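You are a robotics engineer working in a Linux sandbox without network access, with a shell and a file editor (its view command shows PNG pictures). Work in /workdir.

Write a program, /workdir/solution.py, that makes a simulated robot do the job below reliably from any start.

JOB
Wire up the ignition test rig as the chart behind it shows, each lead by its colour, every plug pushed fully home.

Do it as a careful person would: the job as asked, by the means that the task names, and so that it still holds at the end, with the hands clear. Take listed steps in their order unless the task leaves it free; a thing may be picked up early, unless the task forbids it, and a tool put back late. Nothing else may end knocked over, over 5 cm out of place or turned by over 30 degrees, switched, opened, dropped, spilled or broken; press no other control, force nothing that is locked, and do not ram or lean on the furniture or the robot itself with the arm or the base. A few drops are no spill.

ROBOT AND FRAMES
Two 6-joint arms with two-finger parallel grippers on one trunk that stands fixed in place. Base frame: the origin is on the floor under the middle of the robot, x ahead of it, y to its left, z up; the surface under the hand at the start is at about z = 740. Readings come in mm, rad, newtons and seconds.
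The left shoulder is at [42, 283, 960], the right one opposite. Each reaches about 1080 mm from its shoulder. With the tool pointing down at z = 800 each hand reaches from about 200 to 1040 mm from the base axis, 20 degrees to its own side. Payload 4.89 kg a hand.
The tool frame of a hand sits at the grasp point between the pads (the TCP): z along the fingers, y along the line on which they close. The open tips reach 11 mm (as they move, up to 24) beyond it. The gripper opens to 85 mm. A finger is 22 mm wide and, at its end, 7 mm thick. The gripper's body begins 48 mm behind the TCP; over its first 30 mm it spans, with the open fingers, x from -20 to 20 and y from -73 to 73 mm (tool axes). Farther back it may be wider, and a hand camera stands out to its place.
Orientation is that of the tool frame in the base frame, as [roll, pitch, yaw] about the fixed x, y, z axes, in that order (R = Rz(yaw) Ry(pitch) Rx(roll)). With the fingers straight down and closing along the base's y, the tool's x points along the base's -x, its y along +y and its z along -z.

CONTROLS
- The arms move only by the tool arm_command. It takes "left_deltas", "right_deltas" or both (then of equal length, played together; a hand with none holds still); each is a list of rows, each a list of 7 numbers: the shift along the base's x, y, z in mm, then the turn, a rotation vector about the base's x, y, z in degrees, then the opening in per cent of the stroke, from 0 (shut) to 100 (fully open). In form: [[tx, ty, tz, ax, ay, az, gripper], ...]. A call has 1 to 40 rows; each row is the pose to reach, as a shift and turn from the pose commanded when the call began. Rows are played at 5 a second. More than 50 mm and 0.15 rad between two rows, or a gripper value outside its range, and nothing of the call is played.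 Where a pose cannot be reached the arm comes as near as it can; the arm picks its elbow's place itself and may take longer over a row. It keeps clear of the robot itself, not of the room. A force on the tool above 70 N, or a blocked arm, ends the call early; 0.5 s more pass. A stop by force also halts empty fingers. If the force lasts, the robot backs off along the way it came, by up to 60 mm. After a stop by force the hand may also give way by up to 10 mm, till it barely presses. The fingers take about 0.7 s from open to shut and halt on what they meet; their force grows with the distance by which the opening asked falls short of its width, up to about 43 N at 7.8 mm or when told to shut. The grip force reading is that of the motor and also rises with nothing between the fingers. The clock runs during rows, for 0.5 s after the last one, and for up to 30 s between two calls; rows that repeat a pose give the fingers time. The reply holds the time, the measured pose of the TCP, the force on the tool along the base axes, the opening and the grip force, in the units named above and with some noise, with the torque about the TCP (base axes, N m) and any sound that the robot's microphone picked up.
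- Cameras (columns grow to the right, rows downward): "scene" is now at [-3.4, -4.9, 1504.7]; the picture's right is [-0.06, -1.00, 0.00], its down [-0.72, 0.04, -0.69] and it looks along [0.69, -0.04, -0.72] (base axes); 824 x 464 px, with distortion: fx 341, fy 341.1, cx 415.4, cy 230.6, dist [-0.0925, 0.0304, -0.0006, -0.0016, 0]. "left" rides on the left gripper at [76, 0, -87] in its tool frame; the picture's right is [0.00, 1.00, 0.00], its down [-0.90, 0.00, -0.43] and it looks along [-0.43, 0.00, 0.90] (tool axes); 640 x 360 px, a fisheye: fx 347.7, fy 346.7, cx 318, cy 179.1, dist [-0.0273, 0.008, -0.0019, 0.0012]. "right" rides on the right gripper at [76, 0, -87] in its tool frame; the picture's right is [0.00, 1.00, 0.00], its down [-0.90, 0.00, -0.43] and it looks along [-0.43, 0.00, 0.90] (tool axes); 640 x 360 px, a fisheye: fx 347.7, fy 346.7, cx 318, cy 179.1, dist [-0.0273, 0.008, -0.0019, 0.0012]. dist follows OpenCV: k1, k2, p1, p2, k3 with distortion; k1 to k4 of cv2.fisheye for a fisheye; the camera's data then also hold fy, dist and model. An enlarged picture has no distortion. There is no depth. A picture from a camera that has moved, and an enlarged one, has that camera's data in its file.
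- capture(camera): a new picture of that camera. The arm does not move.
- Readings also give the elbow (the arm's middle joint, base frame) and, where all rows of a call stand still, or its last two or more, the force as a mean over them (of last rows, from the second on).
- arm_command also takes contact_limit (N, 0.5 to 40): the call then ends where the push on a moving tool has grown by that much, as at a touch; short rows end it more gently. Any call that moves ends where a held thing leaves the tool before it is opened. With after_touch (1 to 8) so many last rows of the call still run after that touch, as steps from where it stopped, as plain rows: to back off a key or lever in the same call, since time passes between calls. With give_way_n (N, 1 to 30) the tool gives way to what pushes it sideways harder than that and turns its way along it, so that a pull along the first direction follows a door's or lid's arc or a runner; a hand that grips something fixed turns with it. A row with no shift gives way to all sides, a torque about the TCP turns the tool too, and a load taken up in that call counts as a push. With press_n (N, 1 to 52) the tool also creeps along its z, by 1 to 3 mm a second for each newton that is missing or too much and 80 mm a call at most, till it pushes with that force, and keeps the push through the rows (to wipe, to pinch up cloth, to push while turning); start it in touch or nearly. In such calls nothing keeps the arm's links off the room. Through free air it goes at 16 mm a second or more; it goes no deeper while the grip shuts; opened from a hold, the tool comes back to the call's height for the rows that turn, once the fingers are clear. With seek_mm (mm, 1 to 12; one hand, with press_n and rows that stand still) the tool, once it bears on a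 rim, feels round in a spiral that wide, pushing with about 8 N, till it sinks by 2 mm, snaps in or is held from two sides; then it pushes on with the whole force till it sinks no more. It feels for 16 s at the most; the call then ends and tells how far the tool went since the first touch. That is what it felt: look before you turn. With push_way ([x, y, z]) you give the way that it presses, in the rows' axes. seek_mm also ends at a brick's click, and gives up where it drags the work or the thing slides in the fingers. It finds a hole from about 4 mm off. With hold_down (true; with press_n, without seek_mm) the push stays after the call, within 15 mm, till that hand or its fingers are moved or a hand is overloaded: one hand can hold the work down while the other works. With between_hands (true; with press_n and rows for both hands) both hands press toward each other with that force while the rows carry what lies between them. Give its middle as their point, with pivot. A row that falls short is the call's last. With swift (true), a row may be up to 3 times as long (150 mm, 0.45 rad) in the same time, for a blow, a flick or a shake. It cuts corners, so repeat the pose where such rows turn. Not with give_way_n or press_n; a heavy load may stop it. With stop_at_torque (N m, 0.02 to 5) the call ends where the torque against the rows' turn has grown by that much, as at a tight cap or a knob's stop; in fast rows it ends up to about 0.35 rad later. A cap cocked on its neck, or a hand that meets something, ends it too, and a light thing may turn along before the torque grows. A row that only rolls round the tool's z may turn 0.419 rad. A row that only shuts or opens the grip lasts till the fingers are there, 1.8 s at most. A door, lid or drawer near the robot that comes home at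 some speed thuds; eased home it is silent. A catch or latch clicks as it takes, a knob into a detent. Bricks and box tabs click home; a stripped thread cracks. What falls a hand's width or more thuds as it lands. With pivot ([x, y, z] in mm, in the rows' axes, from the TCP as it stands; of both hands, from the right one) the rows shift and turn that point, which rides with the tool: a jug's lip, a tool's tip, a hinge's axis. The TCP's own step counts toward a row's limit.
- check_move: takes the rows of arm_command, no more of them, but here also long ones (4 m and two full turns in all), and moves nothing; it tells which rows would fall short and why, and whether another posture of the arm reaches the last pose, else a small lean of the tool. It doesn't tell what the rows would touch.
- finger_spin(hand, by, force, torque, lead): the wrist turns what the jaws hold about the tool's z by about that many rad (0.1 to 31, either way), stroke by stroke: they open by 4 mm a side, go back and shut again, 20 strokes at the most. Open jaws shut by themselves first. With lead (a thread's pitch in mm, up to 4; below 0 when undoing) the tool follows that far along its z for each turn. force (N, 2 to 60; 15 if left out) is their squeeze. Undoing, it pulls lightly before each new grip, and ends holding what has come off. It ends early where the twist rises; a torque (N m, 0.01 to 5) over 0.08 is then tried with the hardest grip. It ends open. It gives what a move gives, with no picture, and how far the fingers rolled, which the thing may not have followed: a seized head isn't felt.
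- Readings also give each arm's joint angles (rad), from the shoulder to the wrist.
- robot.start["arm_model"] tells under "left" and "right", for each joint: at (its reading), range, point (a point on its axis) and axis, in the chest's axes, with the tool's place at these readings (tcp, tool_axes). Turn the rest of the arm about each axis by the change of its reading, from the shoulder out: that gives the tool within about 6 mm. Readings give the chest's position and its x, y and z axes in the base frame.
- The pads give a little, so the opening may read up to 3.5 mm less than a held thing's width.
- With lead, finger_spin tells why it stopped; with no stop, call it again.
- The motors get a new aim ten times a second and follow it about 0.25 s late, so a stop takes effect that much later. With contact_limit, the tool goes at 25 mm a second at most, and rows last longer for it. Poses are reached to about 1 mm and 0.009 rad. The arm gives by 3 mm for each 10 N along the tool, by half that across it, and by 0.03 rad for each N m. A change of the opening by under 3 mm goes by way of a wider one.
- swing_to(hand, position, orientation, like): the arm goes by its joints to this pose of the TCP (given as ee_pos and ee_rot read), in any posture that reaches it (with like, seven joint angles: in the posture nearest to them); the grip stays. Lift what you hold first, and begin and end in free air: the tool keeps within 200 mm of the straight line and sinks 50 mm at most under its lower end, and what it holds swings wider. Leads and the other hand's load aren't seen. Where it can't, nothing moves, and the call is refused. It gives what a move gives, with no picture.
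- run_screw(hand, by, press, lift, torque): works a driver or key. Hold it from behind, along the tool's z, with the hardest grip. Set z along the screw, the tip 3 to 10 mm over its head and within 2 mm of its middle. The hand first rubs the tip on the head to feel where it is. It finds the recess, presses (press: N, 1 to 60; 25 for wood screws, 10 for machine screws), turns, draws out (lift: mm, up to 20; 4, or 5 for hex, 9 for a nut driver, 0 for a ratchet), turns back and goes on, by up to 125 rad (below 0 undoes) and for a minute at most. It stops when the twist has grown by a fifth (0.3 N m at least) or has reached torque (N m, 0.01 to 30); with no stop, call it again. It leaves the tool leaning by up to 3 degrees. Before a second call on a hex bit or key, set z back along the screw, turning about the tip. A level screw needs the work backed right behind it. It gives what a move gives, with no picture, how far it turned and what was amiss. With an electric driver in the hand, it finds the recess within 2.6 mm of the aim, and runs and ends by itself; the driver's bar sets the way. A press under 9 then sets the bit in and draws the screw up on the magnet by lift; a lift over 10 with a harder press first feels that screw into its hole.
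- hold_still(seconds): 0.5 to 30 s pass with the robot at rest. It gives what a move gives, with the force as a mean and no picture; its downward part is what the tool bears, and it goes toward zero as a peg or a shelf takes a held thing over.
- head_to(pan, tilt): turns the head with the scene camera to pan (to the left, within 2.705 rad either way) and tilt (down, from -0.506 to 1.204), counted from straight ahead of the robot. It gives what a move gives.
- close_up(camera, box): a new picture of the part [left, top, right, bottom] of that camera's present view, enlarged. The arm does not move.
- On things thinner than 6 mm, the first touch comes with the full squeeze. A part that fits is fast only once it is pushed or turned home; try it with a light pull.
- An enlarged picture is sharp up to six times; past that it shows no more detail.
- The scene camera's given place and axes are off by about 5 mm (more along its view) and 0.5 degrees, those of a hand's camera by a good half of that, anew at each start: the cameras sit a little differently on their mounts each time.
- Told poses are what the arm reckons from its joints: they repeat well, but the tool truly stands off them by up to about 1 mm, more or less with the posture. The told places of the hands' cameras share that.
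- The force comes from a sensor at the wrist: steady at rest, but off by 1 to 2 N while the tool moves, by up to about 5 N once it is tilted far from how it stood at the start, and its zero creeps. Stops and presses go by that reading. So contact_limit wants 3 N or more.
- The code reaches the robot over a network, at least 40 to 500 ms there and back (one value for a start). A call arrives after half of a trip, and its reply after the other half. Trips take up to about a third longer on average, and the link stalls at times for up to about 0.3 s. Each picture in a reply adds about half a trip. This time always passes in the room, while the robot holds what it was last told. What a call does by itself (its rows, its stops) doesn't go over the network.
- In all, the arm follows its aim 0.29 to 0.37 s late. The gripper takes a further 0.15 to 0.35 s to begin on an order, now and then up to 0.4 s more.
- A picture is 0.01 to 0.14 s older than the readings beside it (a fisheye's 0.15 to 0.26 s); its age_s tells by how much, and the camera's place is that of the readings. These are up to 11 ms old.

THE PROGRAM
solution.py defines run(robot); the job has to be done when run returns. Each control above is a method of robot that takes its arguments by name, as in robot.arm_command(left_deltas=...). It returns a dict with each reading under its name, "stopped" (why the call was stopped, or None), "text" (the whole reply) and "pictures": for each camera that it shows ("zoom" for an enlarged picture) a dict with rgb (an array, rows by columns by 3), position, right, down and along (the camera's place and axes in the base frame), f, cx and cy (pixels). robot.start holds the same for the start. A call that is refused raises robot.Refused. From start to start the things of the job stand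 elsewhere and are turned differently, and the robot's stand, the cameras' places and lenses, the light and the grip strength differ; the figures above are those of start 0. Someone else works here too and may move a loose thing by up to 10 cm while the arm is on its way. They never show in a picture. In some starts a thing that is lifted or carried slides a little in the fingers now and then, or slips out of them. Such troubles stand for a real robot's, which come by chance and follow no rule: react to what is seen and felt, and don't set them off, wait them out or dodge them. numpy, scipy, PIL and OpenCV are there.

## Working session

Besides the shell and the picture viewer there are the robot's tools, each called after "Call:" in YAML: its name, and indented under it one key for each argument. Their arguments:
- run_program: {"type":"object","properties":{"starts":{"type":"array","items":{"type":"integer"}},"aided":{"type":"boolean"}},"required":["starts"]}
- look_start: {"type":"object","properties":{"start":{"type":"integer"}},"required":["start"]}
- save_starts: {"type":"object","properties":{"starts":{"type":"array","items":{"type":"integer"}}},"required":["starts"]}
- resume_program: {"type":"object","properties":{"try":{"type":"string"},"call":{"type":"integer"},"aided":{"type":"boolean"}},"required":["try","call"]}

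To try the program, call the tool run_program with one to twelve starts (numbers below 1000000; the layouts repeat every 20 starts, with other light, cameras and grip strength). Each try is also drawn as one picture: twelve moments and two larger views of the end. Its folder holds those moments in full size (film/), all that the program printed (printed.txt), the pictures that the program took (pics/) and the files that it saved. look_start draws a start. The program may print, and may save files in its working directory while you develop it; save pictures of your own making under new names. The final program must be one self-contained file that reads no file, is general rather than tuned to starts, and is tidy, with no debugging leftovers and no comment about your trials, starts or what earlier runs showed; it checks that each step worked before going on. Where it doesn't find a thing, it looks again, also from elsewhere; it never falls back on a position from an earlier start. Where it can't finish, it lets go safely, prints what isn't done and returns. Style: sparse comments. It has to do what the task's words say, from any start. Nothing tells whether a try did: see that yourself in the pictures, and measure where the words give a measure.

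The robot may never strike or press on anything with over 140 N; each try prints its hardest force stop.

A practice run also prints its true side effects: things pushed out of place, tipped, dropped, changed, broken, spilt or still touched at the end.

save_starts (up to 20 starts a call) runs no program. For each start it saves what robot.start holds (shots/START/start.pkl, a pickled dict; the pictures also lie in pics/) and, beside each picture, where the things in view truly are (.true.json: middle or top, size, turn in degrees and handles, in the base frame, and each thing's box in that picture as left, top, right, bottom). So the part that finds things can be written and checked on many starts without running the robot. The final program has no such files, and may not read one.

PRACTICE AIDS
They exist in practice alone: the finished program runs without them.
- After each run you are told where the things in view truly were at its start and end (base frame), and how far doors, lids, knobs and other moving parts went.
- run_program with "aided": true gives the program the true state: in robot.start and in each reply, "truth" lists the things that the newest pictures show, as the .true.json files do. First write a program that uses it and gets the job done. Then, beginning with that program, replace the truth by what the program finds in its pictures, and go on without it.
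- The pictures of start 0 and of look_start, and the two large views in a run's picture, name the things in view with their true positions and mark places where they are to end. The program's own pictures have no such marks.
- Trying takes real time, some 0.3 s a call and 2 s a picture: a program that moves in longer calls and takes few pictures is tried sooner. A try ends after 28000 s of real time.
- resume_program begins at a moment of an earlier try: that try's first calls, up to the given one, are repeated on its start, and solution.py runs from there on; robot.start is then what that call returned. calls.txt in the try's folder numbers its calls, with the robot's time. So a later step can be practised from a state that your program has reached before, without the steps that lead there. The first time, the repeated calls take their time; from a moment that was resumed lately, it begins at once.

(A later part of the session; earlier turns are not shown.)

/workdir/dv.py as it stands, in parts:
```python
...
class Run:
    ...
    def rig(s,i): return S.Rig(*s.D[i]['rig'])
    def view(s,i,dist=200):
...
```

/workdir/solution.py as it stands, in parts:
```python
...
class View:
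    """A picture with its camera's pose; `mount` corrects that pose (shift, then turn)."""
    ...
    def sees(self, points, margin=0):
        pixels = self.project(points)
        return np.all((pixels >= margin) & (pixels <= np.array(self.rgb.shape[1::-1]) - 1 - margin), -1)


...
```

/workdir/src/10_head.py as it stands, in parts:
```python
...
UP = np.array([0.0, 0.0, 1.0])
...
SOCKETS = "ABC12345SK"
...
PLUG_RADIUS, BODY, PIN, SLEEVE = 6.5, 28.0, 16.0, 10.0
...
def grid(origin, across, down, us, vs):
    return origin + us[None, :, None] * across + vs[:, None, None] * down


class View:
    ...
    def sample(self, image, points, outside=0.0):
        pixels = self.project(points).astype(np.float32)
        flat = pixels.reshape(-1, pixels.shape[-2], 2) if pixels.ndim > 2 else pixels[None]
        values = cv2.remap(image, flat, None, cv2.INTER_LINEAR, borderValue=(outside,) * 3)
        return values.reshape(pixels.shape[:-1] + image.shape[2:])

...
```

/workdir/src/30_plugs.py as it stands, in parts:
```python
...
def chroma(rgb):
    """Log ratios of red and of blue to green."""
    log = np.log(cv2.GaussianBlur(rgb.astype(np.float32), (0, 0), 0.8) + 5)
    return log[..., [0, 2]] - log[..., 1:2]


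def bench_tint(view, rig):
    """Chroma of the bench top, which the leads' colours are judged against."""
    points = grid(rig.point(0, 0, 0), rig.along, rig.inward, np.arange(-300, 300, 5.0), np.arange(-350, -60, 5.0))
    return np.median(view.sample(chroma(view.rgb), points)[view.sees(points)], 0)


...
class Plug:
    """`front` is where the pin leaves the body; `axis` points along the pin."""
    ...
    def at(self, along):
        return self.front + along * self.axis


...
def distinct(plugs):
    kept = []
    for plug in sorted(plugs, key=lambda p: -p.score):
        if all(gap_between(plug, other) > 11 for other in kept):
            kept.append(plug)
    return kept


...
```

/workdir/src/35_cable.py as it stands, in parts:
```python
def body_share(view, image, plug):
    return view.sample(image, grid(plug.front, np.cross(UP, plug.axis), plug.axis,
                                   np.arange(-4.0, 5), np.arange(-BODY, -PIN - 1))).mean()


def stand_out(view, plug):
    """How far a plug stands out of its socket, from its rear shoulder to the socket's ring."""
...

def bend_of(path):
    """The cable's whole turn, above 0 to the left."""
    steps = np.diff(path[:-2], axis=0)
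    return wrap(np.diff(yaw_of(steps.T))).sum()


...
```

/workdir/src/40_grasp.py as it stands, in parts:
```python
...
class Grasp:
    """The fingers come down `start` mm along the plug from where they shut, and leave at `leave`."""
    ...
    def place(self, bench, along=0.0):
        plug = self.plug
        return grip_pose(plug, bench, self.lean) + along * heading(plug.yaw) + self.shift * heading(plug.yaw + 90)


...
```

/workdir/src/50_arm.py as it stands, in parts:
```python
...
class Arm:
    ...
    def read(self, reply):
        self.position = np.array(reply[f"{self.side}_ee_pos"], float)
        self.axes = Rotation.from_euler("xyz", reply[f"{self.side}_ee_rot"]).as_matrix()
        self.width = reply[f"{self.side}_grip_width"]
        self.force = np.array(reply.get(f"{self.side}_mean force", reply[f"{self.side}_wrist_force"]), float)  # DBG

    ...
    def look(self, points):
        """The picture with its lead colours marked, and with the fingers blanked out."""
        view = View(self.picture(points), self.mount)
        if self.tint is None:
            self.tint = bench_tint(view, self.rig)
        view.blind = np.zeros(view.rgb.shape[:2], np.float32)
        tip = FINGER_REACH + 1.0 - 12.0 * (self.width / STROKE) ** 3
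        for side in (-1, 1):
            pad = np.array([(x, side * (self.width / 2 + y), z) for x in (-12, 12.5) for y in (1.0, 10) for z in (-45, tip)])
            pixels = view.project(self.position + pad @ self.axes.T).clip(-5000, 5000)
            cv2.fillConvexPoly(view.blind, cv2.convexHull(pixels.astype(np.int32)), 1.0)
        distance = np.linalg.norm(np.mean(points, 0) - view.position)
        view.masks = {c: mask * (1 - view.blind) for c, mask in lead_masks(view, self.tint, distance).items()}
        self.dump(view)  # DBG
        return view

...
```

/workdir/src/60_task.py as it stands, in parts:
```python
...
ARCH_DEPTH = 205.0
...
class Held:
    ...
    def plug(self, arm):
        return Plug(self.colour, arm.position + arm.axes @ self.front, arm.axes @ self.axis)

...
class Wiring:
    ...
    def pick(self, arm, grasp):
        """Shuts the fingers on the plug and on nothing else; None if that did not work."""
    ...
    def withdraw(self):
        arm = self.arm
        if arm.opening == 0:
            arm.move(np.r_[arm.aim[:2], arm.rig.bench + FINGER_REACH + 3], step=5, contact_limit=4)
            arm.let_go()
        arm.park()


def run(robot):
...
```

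```bash
cd /workdir && cat src/60_task.py | head -330
```

```text
CARRY_HEIGHT = 72.0
STANDOFF = 17.0
PUSH_FORCE = 19.0
ARCH_DEPTH = 205.0
WAITING_LINE = -245.0
FARTHEST_BACK = -450.0
ROUNDS = 24


def around(point, radius):
    return point + radius * heading(np.arange(0, 360, 45))


class Held:
    """A plug's pose in the hand."""

    def __init__(self, arm, plug):
        local = (plug.at(-GRIP_BEHIND) - arm.position) @ arm.axes * [1, 0, 1]
        self.colour = plug.colour
        self.axis = heading(arm.yaw, plug.pitch - np.clip(plug.pitch, -1, 1)) @ arm.axes
        self.front = local + GRIP_BEHIND * self.axis
        self.lean = np.clip(np.degrees(np.arctan2(self.axis[2], -self.axis[0])), 2, 25)

    def plug(self, arm):
        return Plug(self.colour, arm.position + arm.axes @ self.front, arm.axes @ self.axis)

    def pose(self, front, yaw):
        """The hand's pose that puts the plug level, with its front at this place."""
        return front - tool_axes(yaw, self.lean) @ self.front, yaw, self.lean


class Wiring:
    """Finishes one lead before the next, so that the lead in work always lies on top."""

    def __init__(self, robot):
        self.robot = robot
        self.arms = [Arm(robot, "left"), Arm(robot, "right")]
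        self.wiring = self.overview = self.rig = None
        self.filled, self.checked = set(), False
        self.failures = []
        self.pulls, self.drags, self.misses, self.presses = Counter(), Counter(), Counter(), Counter()

    def use(self, arm):
        if arm is not self.arm:
            self.arm.park()
            self.arm = arm
        return arm

    def arm_for(self, *points):
        def strain(arm):
            far = max(arm.stretch(point) for point in points)
            across = max(-arm.sign * point[1] for point in points)
            return max(far, 800) + 0.2 * max(across, 0) - 10 * (arm is self.arm)

        return min(self.arms, key=strain)

    def sockets_of(self, colour):
        return [i for i, wanted in enumerate(self.wiring) if wanted == colour]

    def open_sockets(self, colour):
        return [i for i in self.sockets_of(colour) if i not in self.filled]

    def seated(self, rig, colour):
        return [Plug(colour, rig.sockets[i], rig.inward) for i in self.sockets_of(colour) if i in self.filled]

    def tried(self, plug):
        return sum(old.colour == plug.colour and level_distance(old.middle, plug.middle) < 25 for old in self.failures)

    # Looking

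    def find_rig_and_chart(self):
        for arm in self.arms:
            arm.park()
        guess = Rig([780.0, 0.0, BENCH_GUESS + SOCKET_HEIGHT], 0.0)
        for pan, tilt, y in [(0, 0.75, 0), (0.15, 0.7, 150), (-0.15, 0.7, -150), (0, 0.6, 50), (0, 0.85, -50)]:
            self.robot.head_to(pan=pan, tilt=tilt)
            scene = self.robot.capture(camera="scene")["pictures"]["scene"]

            def close_up(points):
                return View(self.robot.close_up(camera="scene", box=pixel_box(scene, points))["pictures"]["zoom"])

            row = close_up([guess.point(x, y + v, 45) for x in (-110, 120) for v in (-370, 370)])
            rig = find_rig(row, guess, 480, 170, 8)
            if rig is not None:
                self.wiring = read_chart(close_up([rig.point(130, v, h) for v in (-300, 300) for h in (200, 430)]), rig)
                if self.wiring:
                    return rig
        raise Trouble("the rig and its chart were not found")

    def calibrate_hand(self, arm, rough):
        """Finds the sockets, and the camera's mount, as this arm's own readings have them."""
        self.use(arm)
        y = 20.0 + 70 * arm.sign
        for extra in (0, 25, -25):
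            arm.go_look(rough.point(-170 - extra, 45 * arm.sign, 250 + extra), rough.yaw, 20)
            pictures = [arm.picture([rough.point(0, v, h) for v in (-260, 260) for h in (20, 70)])]
            rig = find_rig(View(pictures[0]), rough, 300, 60, 7)
            if rig is None:
                continue
            for x, dy, height, yaw, lean in [(-100, 70, 160, -35, 30), (-80, 20, 110, 0, 35), (-100, -70, 160, 35, 30),
                                             (-50, -25, 110, 0, 5), (-50, 60, 110, 0, 5)]:
                arm.go_look(rig.point(x, y + dy * arm.sign + extra, height), rig.yaw + yaw * arm.sign, lean)
                pictures.append(arm.picture([rig.point(0, y + v, h) for v in (-140, 140) for h in (30, 60)]))
            result = calibrate(pictures, rig)
            if result:
                arm.mount, arm.rig = result
                return
        raise Trouble(f"the {arm.side} hand's camera did not find the sockets")

    def survey(self, x, y, height):
        """One look from above, and the loose plugs that it shows."""
        arm, rig = self.arm, self.arm.rig
        arm.go_look(rig.point(x, y + 20 * arm.sign, height), rig.yaw)
        view = arm.look([rig.point(u, y + v, 0) for u in (x - 170, x + 150) for v in (-370, 370)])
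        plugs = []
        for colour in filter(self.open_sockets, INK_CHROMA):
            decoys = [view.behind(plug.at(-20), rig.bench + PLUG_RADIUS) for plug in self.seated(rig, colour)]
            for plug in find_plugs(view, rig, colour, rig.point(-150, 0, 0), 460):
                if rig.local(plug.middle)[0] > -500 and all(level_distance(plug.middle, d) > 24 for d in decoys):
                    plugs.append(plug)
        return view, plugs

    def loose_plugs(self):
        """The loose plugs of each unfinished lead; looks from other places while some are missing."""
        self.overview, plugs = self.survey(-150, np.random.uniform(-30, 30) if self.failures else 0, 270)
        self.rig = self.arm.rig
        places = [(-130, 130, 220), (-130, -130, 220), (-300, 0, 270), (-230, 250, 240), (-230, -250, 240)]
        for place in places + [None]:
            leads = {colour: [p for p in plugs if p.colour == colour][:len(self.open_sockets(colour))]
                     for colour in filter(self.open_sockets, INK_CHROMA)}
            if place is None or all(leads.values()):
                print('survey', len(DUMP), [(p.colour[0], *map(int, self.rig.local(p.middle)[:2]), round(p.yaw)) for l in leads.values() for p in l])  # DBG
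                return leads
            self.use(self.arm_for(self.rig.point(*place)))
            plugs = distinct(plugs + self.survey(*place)[1])

    def study(self, arm, rough):
        """Looks at a plug from three sides and plans how to take it."""
        rig = self.use(arm).rig
        x, y, _ = rig.local(rough.middle)
        side = 1 if rig.local(arm.position)[1] > y else -1
        views = []
        for dx, dy in ((0, 70), (-55, 0), (0, -70)):
            arm.go_look(rig.point(min(x + 35, -45) + dx, y + dy * side, LOOK_HEIGHT), rig.yaw)
            views.append(arm.look(around(rough.middle, 80)))
        found = [p for view in views for p in find_plugs(view, rig, rough.colour, rough.middle, 40)[:2]]
        found.sort(key=lambda p: level_distance(p.middle, rough.middle) / 150 - p.score)
        for start in found[:3]:
            plug = fit_plug(views, start, np.array([10, 10, 5, 20, 8]))
            print('   fit', plug.colour, rig.local(plug.middle).round(1), round(plug.yaw, 1), round(plug.pitch, 1), round(plug.score, 2))  # DBG
            if plug.score > 0.65 and rig.local(plug.middle)[2] < 35:
                clutter = Clutter(views, plug, rig.bench)
                grasp = plan_grasp(plug, clutter, rig, self.filled, min(self.tried(plug), 1))
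                if grasp and grasp.cost > 0.05: print('   grasp', {k: round(float(v), 1) for k, v in vars(grasp).items() if k != 'plug'})  # DBG
                return grasp
        return None

    def open_place(self, colour, wish, room, objection):
        """A place on the bench near `wish`, with up to `room` mm to the other leads."""
        rig, view = self.rig, self.overview
        spots = grid(rig.point(0, 0, 0), rig.along, rig.inward, np.arange(-380.0, 380, 2), np.arange(-350.0, -30, 2))
        free = 2 * cells_from(view.sample(others(view.masks, colour), spots) > 0.4)
        x, y, _ = np.moveaxis(rig.local(spots), -1, 0)
        merit = np.minimum(free, room) - 0.2 * level_distance(spots, wish) - objection(spots)
        merit += 3 * np.random.rand(*x.shape) - 200 * ((x < -290) | (x > -90) | (np.abs(y) > 300))
        return spots.reshape(-1, 3)[merit.argmax()]

    # Moving leads by the cable

    def cable_grip(self, view, rig, plug, run):
        """The clearest piece of cable about `run` mm behind the plug: its run, place and heading."""
        path = trace_cable(view, rig, plug)
        shown = view.sample(view.masks[plug.colour], path)
        options = []
        for k in range(3, len(path) - 3):
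            axis = unit(path[k - 1] - path[k + 1])
            yaw = wrap(2 * yaw_of(axis)) / 2
            x, y, _ = rig.local(path[k])
            if abs(k * CABLE_STEP - run) > 80 or shown[k] < 0.4 or shown[:k].mean() < 0.3 or x > -45:
                continue
            if not hits_rig(rig, self.filled, path[k] + (FINGER_REACH - 3) * UP, yaw, 0, OPENING):
                cost = 3 * crowding(view, plug.colour, path[k], axis) + abs(k * CABLE_STEP - run) / 50
                cost += 1.0 * (abs(y) > 320 and x > -270) + 0.3 * self.drags[plug.colour] * np.random.rand()
                options.append((cost, k * CABLE_STEP, path[k], yaw))
        return min(options, key=lambda option: option[0])[1:] if options else None

    def take_cable(self, plug, run):
        """Shuts the fingers on the plug's cable; gives the run and the place, or None."""
        grip = self.cable_grip(self.overview, self.rig, plug, run)
        if grip is None:
            return None
        arm = self.use(self.arm_for(grip[1]))
        rig = arm.rig
        x, y, _ = rig.local(grip[1])
        arm.go_look(rig.point(min(x + 70, -45), y, 190), rig.yaw)
        grip = self.cable_grip(arm.look(around(grip[1], 200)), rig, plug, run)
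        if grip is None:
            return None
        run, point, yaw = grip
        low = np.r_[point[:2], rig.bench + FINGER_REACH]
        arm.follow([(low + 100 * UP, arm.wrist_yaw(low, yaw), 0.0), (low + 50 * UP, arm.wrist_yaw(low, yaw), 0.0)],
                   opening=OPENING, rest=1)
        arm.move(low - 2.5 * UP, step=5, contact_limit=4)
        if arm.position[2] > low[2] + 5:
            arm.let_go()
            return None
        arm.move(arm.position + 0.6 * UP)
        arm.move(opening=0.0, rest=2)
        print('   cable', len(DUMP), run, rig.local(arm.position).round(1), round(yaw), arm.width, arm.force)  # DBG
        return run, point

    def draw_cable(self, target, turn, lift):
        arm = self.arm
        low = arm.rig.bench + FINGER_REACH
        arm.follow([(arm.aim + lift * UP, arm.yaw, 0.0), (np.r_[target[:2], low + lift], arm.yaw + turn, 0.0),
                    (np.r_[target[:2], low + 2], arm.yaw + turn, 0.0)], step=10, contact_limit=5)
        print('   drawn to', arm.rig.local(arm.position).round(1), round(turn), arm.width)  # DBG
        arm.let_go()

    def pull_back(self, colour, plugs):
        """Draws a waiting lead by its bight to behind where the finished leads hang."""
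        print('pull', colour)  # DBG
        self.pulls[colour] += 1
        grip = self.take_cable(plugs[0], CABLE / 2)
        if grip is None:
            return
        rig, ends = self.rig, np.mean([plug.middle for plug in plugs], 0)
        length = level_distance(ends, grip[1])
        y = (SOCKET_Y[self.sockets_of(colour)].mean() + rig.local(ends)[1]) / 2
        place = self.open_place(colour, rig.point(WAITING_LINE, y, 0), 55,
                                lambda spots: np.abs(rig.local(spots)[..., 0] - WAITING_LINE))
        x, y, _ = rig.local(place)
        turn = np.clip(wrap(rig.yaw - yaw_of(ends - grip[1])), -50, 50)
        self.draw_cable(rig.point(max(x - length, FARTHEST_BACK), y, 0), turn, 15)

    def drag_clear(self, colour, plug):
        """Draws a plug that cannot be gripped, or is hidden, out into the open by its cable."""
        print('drag', colour, plug is not None)  # DBG
        self.drags[colour] += 1
        self.misses[colour] = 0
        mates = self.seated(self.rig, colour)
        grip = self.take_cable(plug, 60) if plug else self.take_cable(mates[0], CABLE - 120) if mates else None
        if grip is None:
            return
        run, point = grip
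        slack = CABLE - run if plug else run
        nose = plug.middle - point if plug else self.rig.point(-60, self.rig.local(point)[1], 0) - point
        ahead = unit(nose * [1, 1, 0])

        def objection(spots):
            back = (point + nose - spots) @ ahead
            taut = sum(np.maximum(level_distance(spots - nose, mate.at(-BODY - SLEEVE)) - (slack - 45), 0) for mate in mates)
            beyond = np.maximum(FARTHEST_BACK - self.rig.local(spots - nose)[..., 0], 0)
            return 0.5 * np.maximum(35 - back, 0) + 2 * taut + 2 * beyond

        self.draw_cable(self.open_place(colour, point + nose - 60 * ahead, 36, objection) - nose, 0.0, 7)

    # Handling plugs

    def refit(self, arm, plug):
        """The plug as a new picture shows it, or None if it is no longer there."""
        again = fit_plug([arm.look(around(plug.middle, 32))], plug, np.array([8, 8, 0.1, 15, 0.3]))
        if again.score < 0.6 or level_distance(again.middle, plug.middle) > 1.5: print('   refit', len(DUMP), (again.middle - plug.middle).round(1), round(again.yaw - plug.yaw, 1), round(again.score, 2))  # DBG
        return again if again.score > 0.45 else None

    def close_in(self, arm, grasp):
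        """Brings the open fingers round the plug; False if it moved or something is in the way."""
        bench = arm.rig.bench
        hover = np.r_[grasp.place(bench, grasp.start)[:2], bench + LOOK_HEIGHT]
        arm.move(hover, arm.wrist_yaw(hover, grasp.yaw), grasp.lean, opening=grasp.opening, rest=3)
        plug = self.refit(arm, grasp.plug)
        if plug is None or level_distance(plug.middle, grasp.plug.middle) > 4:
            return False
        grasp.plug = plug
        low = grasp.place(bench, grasp.start)
        if arm.move(low, step=5, contact_limit=5)["stopped"]:
            if arm.position[2] > low[2] + 3.5:
                return False
            bench += arm.position[2] + 0.8 - low[2]
            arm.move(grasp.place(bench, grasp.start))
        if grasp.start:
            arm.move(grasp.place(bench), step=5, rest=1, contact_limit=6)
            plug = self.refit(arm, grasp.plug)
            if plug is None:
                return False
            grasp.plug = plug
            arm.move(grasp.place(bench), step=5, contact_limit=6)
        return True

    def pick(self, arm, grasp):
        """Shuts the fingers on the plug and on nothing else; None if that did not work."""
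        if self.close_in(arm, grasp):
            arm.move(opening=0.0, rest=2)
            held = Held(arm, grasp.plug)
            if not 11.5 < arm.width < 14.2: print('   width', arm.width, arm.force)  # DBG
            if 11.5 < arm.width < 14.2 and self.holds_cleanly(arm, held):
                return held
        arm.let_go(grasp.opening)
        return None

    def holds_cleanly(self, arm, held):
        plug = held.plug(arm)
        view = arm.look(around(plug.middle, 26))
        top = grid(plug.middle + PLUG_RADIUS * UP, heading(plug.yaw + 90), plug.axis,
                   np.arange(-5.0, 6), np.arange(-12.0, 11))
        own, foreign = (view.sample(mask, top).max(1) > 0.5 for mask in (view.masks[plug.colour], others(view.masks, plug.colour)))
        if own.mean() < 0.9 or foreign.mean() > 0.1: print('   hold', len(DUMP), own.mean().round(2), foreign.mean().round(2))  # DBG
        return foreign.mean() < 0.6

    def lay_down(self, arm, held, near):
        """Puts the held plug on an open place of the bench and lets go."""
        if arm.width > PLUG_RADIUS:
            mates = self.seated(self.rig, held.colour)
            spot = self.open_place(held.colour, near, 36, lambda spots: sum(
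                np.maximum(level_distance(spots, mate.front) - 250, 0) for mate in mates))
            yaw = arm.yaw + np.clip(arm.rig.yaw - arm.yaw, -60, 60)
            low, *turned = held.pose(spot + PLUG_RADIUS * UP + heading(yaw) * BODY / 2, yaw)
            top = low[2] + CARRY_HEIGHT - PLUG_RADIUS
            print('   lay down at', arm.rig.local(spot).round())  # DBG
            arm.follow([(np.r_[arm.aim[:2], top], arm.yaw, arm.lean), (np.r_[low[:2], top], *turned)],
                       step=10, contact_limit=6)
            arm.move(np.r_[arm.aim[:2], low[2] + 1], step=5, contact_limit=4)
        arm.let_go()

    def push(self, arm, held, socket):
        """Pushes straight in till the plug bears; True if it came home."""
        inward = arm.rig.inward
        home = held.pose(arm.rig.sockets[socket], arm.rig.yaw)[0]
        reply = arm.move(arm.aim + ((home - arm.aim) @ inward + 8) * inward, step=2, rest=1, contact_limit=PUSH_FORCE)
```

```bash
cd /workdir && cat src/60_task.py | tail -n +331
```

```text
        print('   push', ((arm.position - home) @ arm.rig.axes).round(1), arm.force, 'snap' in reply['text'], arm.width)  # DBG
        return arm.width > PLUG_RADIUS and ("snap" in reply["text"] or (home - arm.position) @ inward < 2.5)

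    def release(self, arm):
        inward = arm.rig.inward
        arm.move(arm.aim + inward)
        arm.move(opening=OPENING - 1, rest=1)
        arm.follow([(arm.aim + 14 * UP - 3 * inward, arm.yaw, arm.lean),
                    (np.r_[(arm.aim - 20 * inward)[:2], arm.rig.bench + LOOK_HEIGHT + 10], arm.yaw, arm.lean)], step=20)

    def insert(self, arm, held, socket):
        """Carries the held plug to its socket and pushes it home; False if it is not in."""
        rig = arm.rig
        ready, close = (held.pose(rig.sockets[socket] - (PIN + gap) * rig.inward, rig.yaw) for gap in (STANDOFF, 4))
        top = ready[0][2] + CARRY_HEIGHT - SOCKET_HEIGHT
        way = [(np.r_[arm.aim[:2], top], arm.yaw, arm.lean), (np.r_[ready[0][:2], top], *ready[1:]), ready]
        if arm.follow(way, step=10, rest=1, contact_limit=7)["stopped"] or arm.width < PLUG_RADIUS:
            return False
        arm.look([*around(held.plug(arm).middle, 26), *around(rig.sockets[socket], 14)])  # DBG
        arm.move(*close, step=5, rest=2, contact_limit=8)
        if self.push(arm, held, socket):
            return True
        if arm.width > PLUG_RADIUS:
            arm.seek(rig.inward)
            if self.push(arm, held, socket):
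                return True
        arm.move(arm.aim + (ready[0] - arm.aim) @ rig.inward * rig.inward, step=5)
        return False

    def connect(self, arm, grasp, socket):
        if arm is not self.arm:
            self.use(arm).go_look(grasp.plug.middle + 150 * UP, arm.rig.yaw)
        held = self.pick(arm, grasp)
        if held is None:
            return False
        if grasp.leave:
            arm.move(arm.aim + grasp.leave * heading(grasp.plug.yaw) + UP, step=5, contact_limit=6)
        if not self.insert(arm, held, socket):
            self.lay_down(arm, held, grasp.plug.middle)
            return False
        self.release(arm)
        return True

    def inspect(self, sockets):
        """Looks closely at these plugs and presses home any that stand out; True if all were home."""
        good = True
        for y in (180, 40, -60, -190):
            group = [i for i in sockets if abs(SOCKET_Y[i] - y) <= 40]
            if not group:
                continue
            arm = self.use(self.arm_for(self.rig.point(0, y, 0)))
            rig = arm.rig
            arm.go_look(rig.point(-25, y, 150), rig.yaw)
            view = arm.look([rig.point(x, y + v, SOCKET_HEIGHT) for x in (-70, 5) for v in (-70, 70)])
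            for i in group:
                gap = stand_out(view, Plug(self.wiring[i], rig.sockets[i], rig.inward))
                print('seat', SOCKETS[i], gap and round(gap, 1), end='; ')  # DBG
                if gap is None:
                    self.filled.remove(i)
                    good = False
                elif gap > 0.7 + 0.5 * self.presses[i]:
                    self.presses[i] += 1
                    good = False
                    held = self.pick(arm, Grasp(Plug(self.wiring[i], rig.sockets[i] - gap * rig.inward, rig.inward)))
                    if held:
                        self.push(arm, held, i)
                        self.release(arm)
        print()  # DBG
        return good

    # Deciding

    def overhangs(self, colour, plug):
        """Whether that lead, once finished, would hang over this plug."""
        x, y, _ = self.rig.local(plug.middle)
        high, low = SOCKET_Y[self.sockets_of(colour)]
        return x > -ARCH_DEPTH and low - 30 < y < high + 30

    def jobs(self, colour, plugs):
        """The lead's plugs, each with its socket, the one that is better taken first in front."""
        rig, sockets, jobs = self.rig, self.open_sockets(colour), []
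        for plug in plugs:
            y = rig.local(plug.middle)[1]
            socket = min(sockets, key=lambda i: abs(SOCKET_Y[i] - y))
            cost = 1.3 * crowding(self.overview, colour, plug.at(-GRIP_BEHIND), plug.axis) + self.tried(plug)
            for mate in (p for p in plugs if p is not plug):
                mate_y = rig.local(mate.middle)[1]
                socket = sockets[int(y < mate_y)]
                cost += 1.5 * ramp((mate_y - SOCKET_Y[socket]) * np.sign(mate_y - y), 40, -20)
                cost += max(level_distance(mate.middle, rig.sockets[socket]) - 230, 0) / 60
            jobs.append((cost, plug, socket))
        return sorted(jobs, key=lambda job: job[0])

    def choose_lead(self, leads):
        """The lead to wire next, and the waiting leads that must first be drawn back."""
        effort, burden = {}, {}
        for colour, plugs in leads.items():
            begun = len(self.open_sockets(colour)) == 1
            effort[colour] = 0.3 * self.jobs(colour, plugs)[0][0] if plugs else 3.0 * (not begun)
            effort[colour] += 0.3 * (self.drags[colour] + self.misses[colour]) - 3 * begun
            if plugs and not begun and self.pulls[colour] < 2:
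                x, y, _ = self.rig.local(np.mean([plug.middle for plug in plugs], 0))
                effort[colour] -= x / 500
                burden[colour] = 1 + abs(y - SOCKET_Y[self.sockets_of(colour)].mean()) / 100

        def in_the_way(order):
            return [later for k, later in enumerate(order) if later in burden
                    and any(self.overhangs(earlier, plug) for earlier in order[:k] for plug in leads[later])]

        best = min(itertools.permutations(leads), key=lambda o: effort[o[0]] + sum(map(burden.get, in_the_way(o))))
        return best[0], in_the_way(best)

    def advance(self):
        leads = self.loose_plugs()
        doubtful = [i for i in self.filled
                    if stand_out(self.overview, Plug(self.wiring[i], self.rig.sockets[i], self.rig.inward)) is None]
        if doubtful and not self.inspect(doubtful):
            return
        colour, in_the_way = self.choose_lead(leads)
        if in_the_way:
            self.pull_back(in_the_way[0], leads[in_the_way[0]])
            return
        jobs, plans = self.jobs(colour, leads[colour]), []
        for _, rough, socket in jobs if self.misses[colour] < 2 else []:
            arm = self.arm_for(rough.middle, self.rig.sockets[socket])
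            print('job', colour, SOCKETS[socket], arm.side, round(_, 2), 'pic', len(DUMP))  # DBG
            grasp = self.study(arm, rough)
            if grasp is None:
                self.failures.append(rough)
            elif grasp.cost + ramp(abs(grasp.plug.pitch), 8, 20) < 1.8 + self.drags[colour]:
                plans.append((arm, grasp, socket))
                break
        if not plans:
            self.drag_clear(colour, jobs[0][1] if jobs else None)
        elif self.connect(*plans[0]):
            self.filled.add(plans[0][2])
            self.drags[colour] = self.misses[colour] = 0
        else:
            print('   FAILED')  # DBG
            self.failures.append(plans[0][1].plug)
            self.misses[colour] += 1

    def work(self):
        rough = self.find_rig_and_chart()
        for arm in self.arms:
            self.calibrate_hand(arm, rough)
        for _ in range(ROUNDS):
            if len(self.filled) < len(SOCKETS):
                self.advance()
            elif self.inspect(range(len(SOCKETS))):
                self.checked = True
                return

    def withdraw(self):
        arm = self.arm
        if arm.opening == 0:
            arm.move(np.r_[arm.aim[:2], arm.rig.bench + FINGER_REACH + 3], step=5, contact_limit=4)
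            arm.let_go()
        arm.park()


def run(robot):
    np.random.seed(0)
    job = Wiring(robot)
    try:
        job.work()
    except (Trouble, robot.Refused) as trouble:
        print("Stopped:", trouble)
    finally:  # DBG
        import pickle; pickle.dump((DUMP, []), open('dump.pkl', 'wb'))  # DBG
    job.withdraw()
    empty = [name for i, name in enumerate(SOCKETS) if i not in job.filled]
    if empty:
        print("Not done: no plug in socket", ", ".join(empty))
    elif not job.checked:
        print("Not done: not every plug was seen to be fully home")
    else:
        print("All ten plugs are home.")
```

```bash
cd /workdir && python3 - <<'EOF'
import re
p='src/60_task.py'
s=open(p).read()

s=s.replace("""                gap = stand_out(view, Plug(self.wiring[i], rig.sockets[i], rig.inward))
                print('seat', SOCKETS[i], gap and round(gap, 1), end='; ')  # DBG
                if gap is None:
                    self.filled.remove(i)
                    good = False
                elif gap > 0.7 + 0.5 * self.presses[i]:
""","""                plug = Plug(self.wiring[i], rig.sockets[i], rig.inward)
                gap = stand_out(view, plug)
                print('seat', SOCKETS[i], round(body_share(view, view.masks[plug.colour], plug), 1), round(gap, 1), end='; ')  # DBG
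                if not shows_plug(view, plug):
                    self.filled.remove(i)
                    good = False
                elif gap > 0.6 + 0.5 * self.presses[i]:
""")
s=s.replace("""held = self.pick(arm, Grasp(Plug(self.wiring[i], rig.sockets[i] - gap * rig.inward, rig.inward)))""",
"""held = self.pick(arm, Grasp(Plug(plug.colour, plug.at(-gap), plug.axis)))""")
s=s.replace("""        doubtful = [i for i in self.filled
                    if stand_out(self.overview, Plug(self.wiring[i], self.rig.sockets[i], self.rig.inward)) is None]
""","""        doubtful = [i for i in self.filled
                    if not shows_plug(self.overview, Plug(self.wiring[i], self.rig.sockets[i], self.rig.inward))]
""")
s=s.replace("""        return x > -ARCH_DEPTH and low - 30 < y < high + 30
""","""        return x > 0.2 * (high - low) - ARCH_DEPTH and low - 30 < y < high + 30
""")
s=s.replace("ARCH_DEPTH = 205.0","ARCH_DEPTH = 225.0")
s=s.replace("""        for start in found[:3]:
""","""        for start in distinct(found)[:3]:
""")
open(p,'w').write(s)

p='src/35_cable.py'
s=open(p).read()
s=s.replace("""def body_share(view, image, plug):
    return view.sample(image, grid(plug.front, np.cross(UP, plug.axis), plug.axis,
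                                   np.arange(-4.0, 5), np.arange(-BODY, -PIN - 1))).mean()
""","""def shows_plug(view, plug):
    \"\"\"Whether the plug shows in its socket, or the fingers hide that place.\"\"\"
    body = grid(plug.front, np.cross(UP, plug.axis), plug.axis, np.arange(-4.0, 5), np.arange(-BODY, -PIN - 1))
    return view.sample(view.masks[plug.colour] + view.blind, body).mean() > 0.3
""")
open(p,'w').write(s)
EOF
grep -n "body_share" src/*.py; cat dv.py; cat t9.py | head -60; ls runs | tail -8; ls runs/007_start20
```

```text
src/60_task.py:388:                print('seat', SOCKETS[i], round(body_share(view, view.masks[plug.colour], plug), 1), round(gap, 1), end='; ')  # DBG
import glob,pickle,cv2,numpy as np
import solution as S
from util import load
class Run:
    def __init__(s,d):
        s.D,s.CL=pickle.load(open(f'runs/{d}/dump.pkl','rb'))
        f=sorted(glob.glob(f'runs/{d}/pics/*zoom.png'),key=lambda p:int(p.split('/')[-1].split('_')[0]))
        s.f=f[len(f)-len(s.D):]
    def rig(s,i): return S.Rig(*s.D[i]['rig'])
    def view(s,i,dist=200):
        d=s.D[i]; pic=dict(d['cam'],rgb=cv2.imread(s.f[i])[...,::-1].copy())
        v=S.View(pic,d['mount']); v.blind=np.zeros(v.rgb.shape[:2],np.float32)
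        tip=S.FINGER_REACH+1-12*(d['w']/85)**3
        for side in (-1,1):
            pad=np.array([(x,side*(d['w']/2+y),z) for x in (-12,12.5) for y in (1.0,10) for z in (-45,tip)])
            cv2.fillConvexPoly(v.blind,cv2.convexHull(v.project(d['p']+pad@d['R'].T).clip(-5000,5000).astype(np.int32)),1.0)
        v.masks={c:m*(1-v.blind) for c,m in S.lead_masks(v,d['tint'],dist).items()}
        return v
from dv import *
class A:
    def __init__(s,sign): s.sign=sign
for s in (0,2,13,18):
    r=Run(f'006_start{s}'); v=r.view(0,360); rig=r.rig(0)
    w=S.Wiring.__new__(S.Wiring); w.wiring=['red','blue','green','blue','red','yellow','green','white','white','yellow']
    w.filled=set(); w.failures=[]; w.rig=rig; w.overview=v
    w.pulls,w.drags,w.misses=S.Counter(),S.Counter(),S.Counter()
    leads={c:S.find_plugs(v,rig,c,rig.point(-150,0,0),460)[:2] for c in S.INK_CHROMA}
    print(s,{c:[rig.local(p.middle)[:2].round().tolist() for p in l] for c,l in leads.items()})
    print(w.choose_lead(leads))
    for c in leads:
        g=w.cable_grip(v,rig,leads[c][0],190)
        print('  ',c,[(round(j[0],2),S.SOCKETS[j[2]]) for j in w.jobs(c,leads[c])],g[0],rig.local(g[1]).round(),round(g[2]), rig.local(w.open_place(c,rig.point(-245,rig.local(g[1])[1],0),55,lambda sp:np.abs(rig.local(sp)[...,0]+245))).round())
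006_start18
006_start2
007_start20
007_start26
007_start32
007_start33
007_start37
007_start38
calls.txt
dump.pkl
film
film.png
pics
printed.txt
solution.py
```

```bash
cd /workdir && python3 - <<'EOF'
p='src/30_plugs.py'
s=open(p).read()
s=s.replace("""    return np.median(view.sample(chroma(view.rgb), points)[view.sees(points)], 0)
""","""    a, b = view.sample(chroma(view.rgb), points)[view.sees(points)].T
    return np.array([np.percentile(a, 28), np.median(b)])
""")
open(p,'w').write(s)
p='src/50_arm.py'
s=open(p).read()
s=s.replace("""        if self.tint is None:
            self.tint = bench_tint(view, self.rig)
""","")
open(p,'w').write(s)
p='src/60_task.py'
s=open(p).read()
s=s.replace("""                arm.mount, arm.rig = result
""","""                arm.mount, arm.rig = result
                arm.tint = bench_tint(View(pictures[0], arm.mount), arm.rig)
""")
s=s.replace("round(body_share(view, view.masks[plug.colour], plug), 1), ","shows_plug(view, plug), ")
s=s.replace("""def run(robot):
""","""def run(robot):
    global print; import functools, builtins; print = functools.partial(builtins.print, file=open('log.txt', 'w'), flush=True)  # DBG
""")
s=s.replace("""    job.withdraw()
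    empty =""","""    job.withdraw()
    print = builtins.print  # DBG
    empty =""")
s=s.replace("ROUNDS = 24","ROUNDS = 36")
open(p,'w').write(s)
p='src/35_cable.py'
s=open(p).read()
i=s.index("def bend_of")
open('unused_bend.py','w').write(s[i:])
open(p,'w').write(s[:i])
EOF
cat src/*.py > solution.py && python3 -m pyflakes solution.py; tail -5 src/35_cable.py; cat runs/007_start20/printed.txt | head -70; nproc
```

```text
        paths = np.concatenate([paths[keep // len(turns)], ends.reshape(-1, 1, 3)[keep]], 1)
        yaws, scores = yaws.ravel()[keep], scores.ravel()[keep]
    return paths[0]


chart 0.67 0.72 ['red', 'blue', 'green', 'blue', 'red', 'yellow', 'green', 'white', 'white', 'yellow']
calib 6 40 [0.41, 0.18, 1.16, 0.21, -0.17, -0.36, 809.9, 5.36, 783.71, 0.09, -0.13] 0.18
calib 6 37 [-0.7, 0.11, 6.87, -0.06, -0.12, 0.16, 809.71, 6.2, 785.52, 0.02, 0.06] 0.21
survey 2 [('r', -56, 95, 24), ('r', -82, 146, 24), ('g', -120, -27, -24), ('g', -98, 22, -24), ('b', -99, 224, -36), ('b', -66, 269, -36), ('y', -82, -226, 24), ('y', -61, -277, 24), ('w', -61, -151, -6), ('w', -56, -96, -6)]
pull red
   stop: stopped in row 11 (left   the force on the tool changed by as much as  [-233.3   39.7   24.2] [-0.1 -0.3  1.2]
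   cable 3 192.0 [-233.3   39.7   25. ] -74 3.3 [-0.03 -0.23  0.17]
   drawn to [-429.7  155.1   26.2] -27 3.3
survey 4 [('r', -253, 161, -12), ('r', -254, 94, 0), ('g', -141, -18, -24), ('g', -164, 39, -12), ('b', -67, 270, -36), ('b', -99, 225, -36), ('y', -82, -227, 24), ('y', -61, -277, 24), ('w', -62, -150, -6), ('w', -58, -95, -6)]
job white S right 0.0 pic 4
   fit white [ -62.2 -150.1    6.5] -4.3 0.3 0.94
   push [ 0.7 -0.1  0.2] [-2.4 -0.3 -0.6] True 12.9
survey 11 [('r', -254, 161, -12), ('r', -255, 93, 0), ('g', -142, -18, -24), ('g', -164, 39, -12), ('b', -99, 224, -36), ('b', -67, 269, -36), ('y', -83, -226, 24), ('y', -61, -278, 18), ('w', -57, -92, -6)]
job white 5 right 0.0 pic 11
   fit white [-58.3 -92.5   7.2] -5.3 0.5 0.86
   hold 16 0.61 0.0
   push [-0.1 -0.2  0.6] [-1.8  0.   1.7] True 12.5
survey 18 [('r', -253, 161, -12), ('r', -255, 93, 0), ('g', -142, -18, -24), ('g', -164, 39, -12), ('b', -99, 225, -36), ('b', -67, 269, -36), ('y', -82, -226, 24), ('y', -60, -277, 24)]
job blue 1 left 0.0 pic 18
   fit blue [-98.5 225.3   7.1] -35.3 -0.1 0.93
   push [0.1 0.2 0.1] [-2.1 -0.3 -1. ] True 12.9
survey 25 [('r', -253, 161, -12), ('r', -254, 94, 0), ('g', -143, -18, -24), ('g', -165, 40, -12), ('b', -63, 268, 36), ('y', -83, -227, 24), ('y', -61, -278, 24)]
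job blue B left 0.0 pic 25
   fit blue [-63.7 268.2   6.4] 31.4 -2.4 0.81
   push [ 0.5 -0.1 -0.1] [-2.2  0.7 -0.7] True 12.5
survey 32 [('r', -254, 160, -12), ('r', -254, 94, 0), ('g', -143, -18, -24), ('g', -164, 40, -12), ('y', -83, -227, 24), ('y', -62, -277, 24)]
seat B -0.7; 
job green 4 right 0.0 pic 33
   fit green [-142.1  -18.6    6.4] -22.9 -1.0 0.99
   push [ 0.3 -0.4 -0.1] [-1.8 -0.3  0.2] True 12.9
survey 40 [('r', -252, 162, 48), ('r', -205, 72, 60), ('g', -90, 52, 0), ('y', -81, -226, 24), ('y', -59, -277, 24)]
job green C left 0.53 pic 40
   fit green [-91.2  53.2   6.2] -3.4 -0.2 1.0
   grasp {'cost': 0.7, 'start': 20.0, 'shift': -2.0, 'turn': 0.0, 'opening': 22.0, 'lean': 6.0, 'leave': 20.0, 'yaw': -3.4}
   push [1.  0.3 0.1] [-2.3  0.5 -0.6] True 11.9
survey 48 [('r', -253, 159, 72), ('r', -181, 75, 96), ('y', -84, -227, 24), ('y', -63, -277, 24)]
seat B -0.7; 
job yellow 3 right 0.92 pic 49
   fit yellow [ -79.9 -225.8    7.1] 23.0 -0.6 0.97
   push [ 0.4 -0.3  0.4] [-2.4 -0.2  0.7] True 12.9
survey 56 [('r', -253, 159, 72), ('r', -181, 76, 96), ('y', -64, -259, -54)]
seat C -0.9; 
job yellow K right 0.0 pic 57
   fit yellow [ -65.1 -258.2    6. ] -55.3 1.6 1.0
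   push [ 0.9 -0.1 -1.1] [-3.  -0.1  0.1] True 12.9
survey 64 [('r', -253, 159, 72), ('r', -180, 75, 96)]
seat C -0.5; 
job red A left 0.03 pic 65
   fit red [-253.4  159.7    6.6] 71.9 -2.1 0.97
   push [ 0.5  0.3 -0. ] [-2.2  0.8 -0.5] True 12.9
survey 72 [('r', -181, 76, 102)]
seat B -0.8; 
job red 2 left 1.3 pic 73
   fit red [-180.3   75.9    6.3] 105.9 1.1 0.99
   grasp {'cost': 4.6, 'start': 36.0, 'shift': 0.0, 'turn': 0.0, 'opening': 24.0, 'lean': 6.0, 'leave': -28.0, 'yaw': 105.9}
drag red True
   stop: stopped in row 11 (left   the force on the tool changed by as much as  [-209.9   44.5   24.3] [-0.4 -0.2  0.7]
   cable 77 72.0 [-210.2   44.5   24.6] -63 2.3 [-0.52 -0.12  0.36]
   drawn to [-244.4   56.5   26.8] 0 2.3
survey 78 [('r', -189, 68, 18)]
seat B -0.7; 
job red 2 left 1.23 pic 79
   fit red [-191.    68.5    7.9] 16.6 7.0 0.91
   grasp {'cost': 0.8, 'start': -16.0, 'shift': 0.0, 'turn': 0.0, 'opening': 24.0, 'lean': 6.0, 'leave': -44.0, 'yaw': 16.6}
   push [ 0.6  0.2 -0.6] [-2.5  0.4 -0.7] True 11.9
seat A -0.4; seat B -0.4; seat C -0.4; seat 1 -0.4; seat 2 -0.2; seat 3 -0.2; seat 4 -0.7; seat 5 -1.2; seat S -0.7; seat K -0.9; 
All ten plugs are home.
2
python3.13: No module named pyflakes
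```

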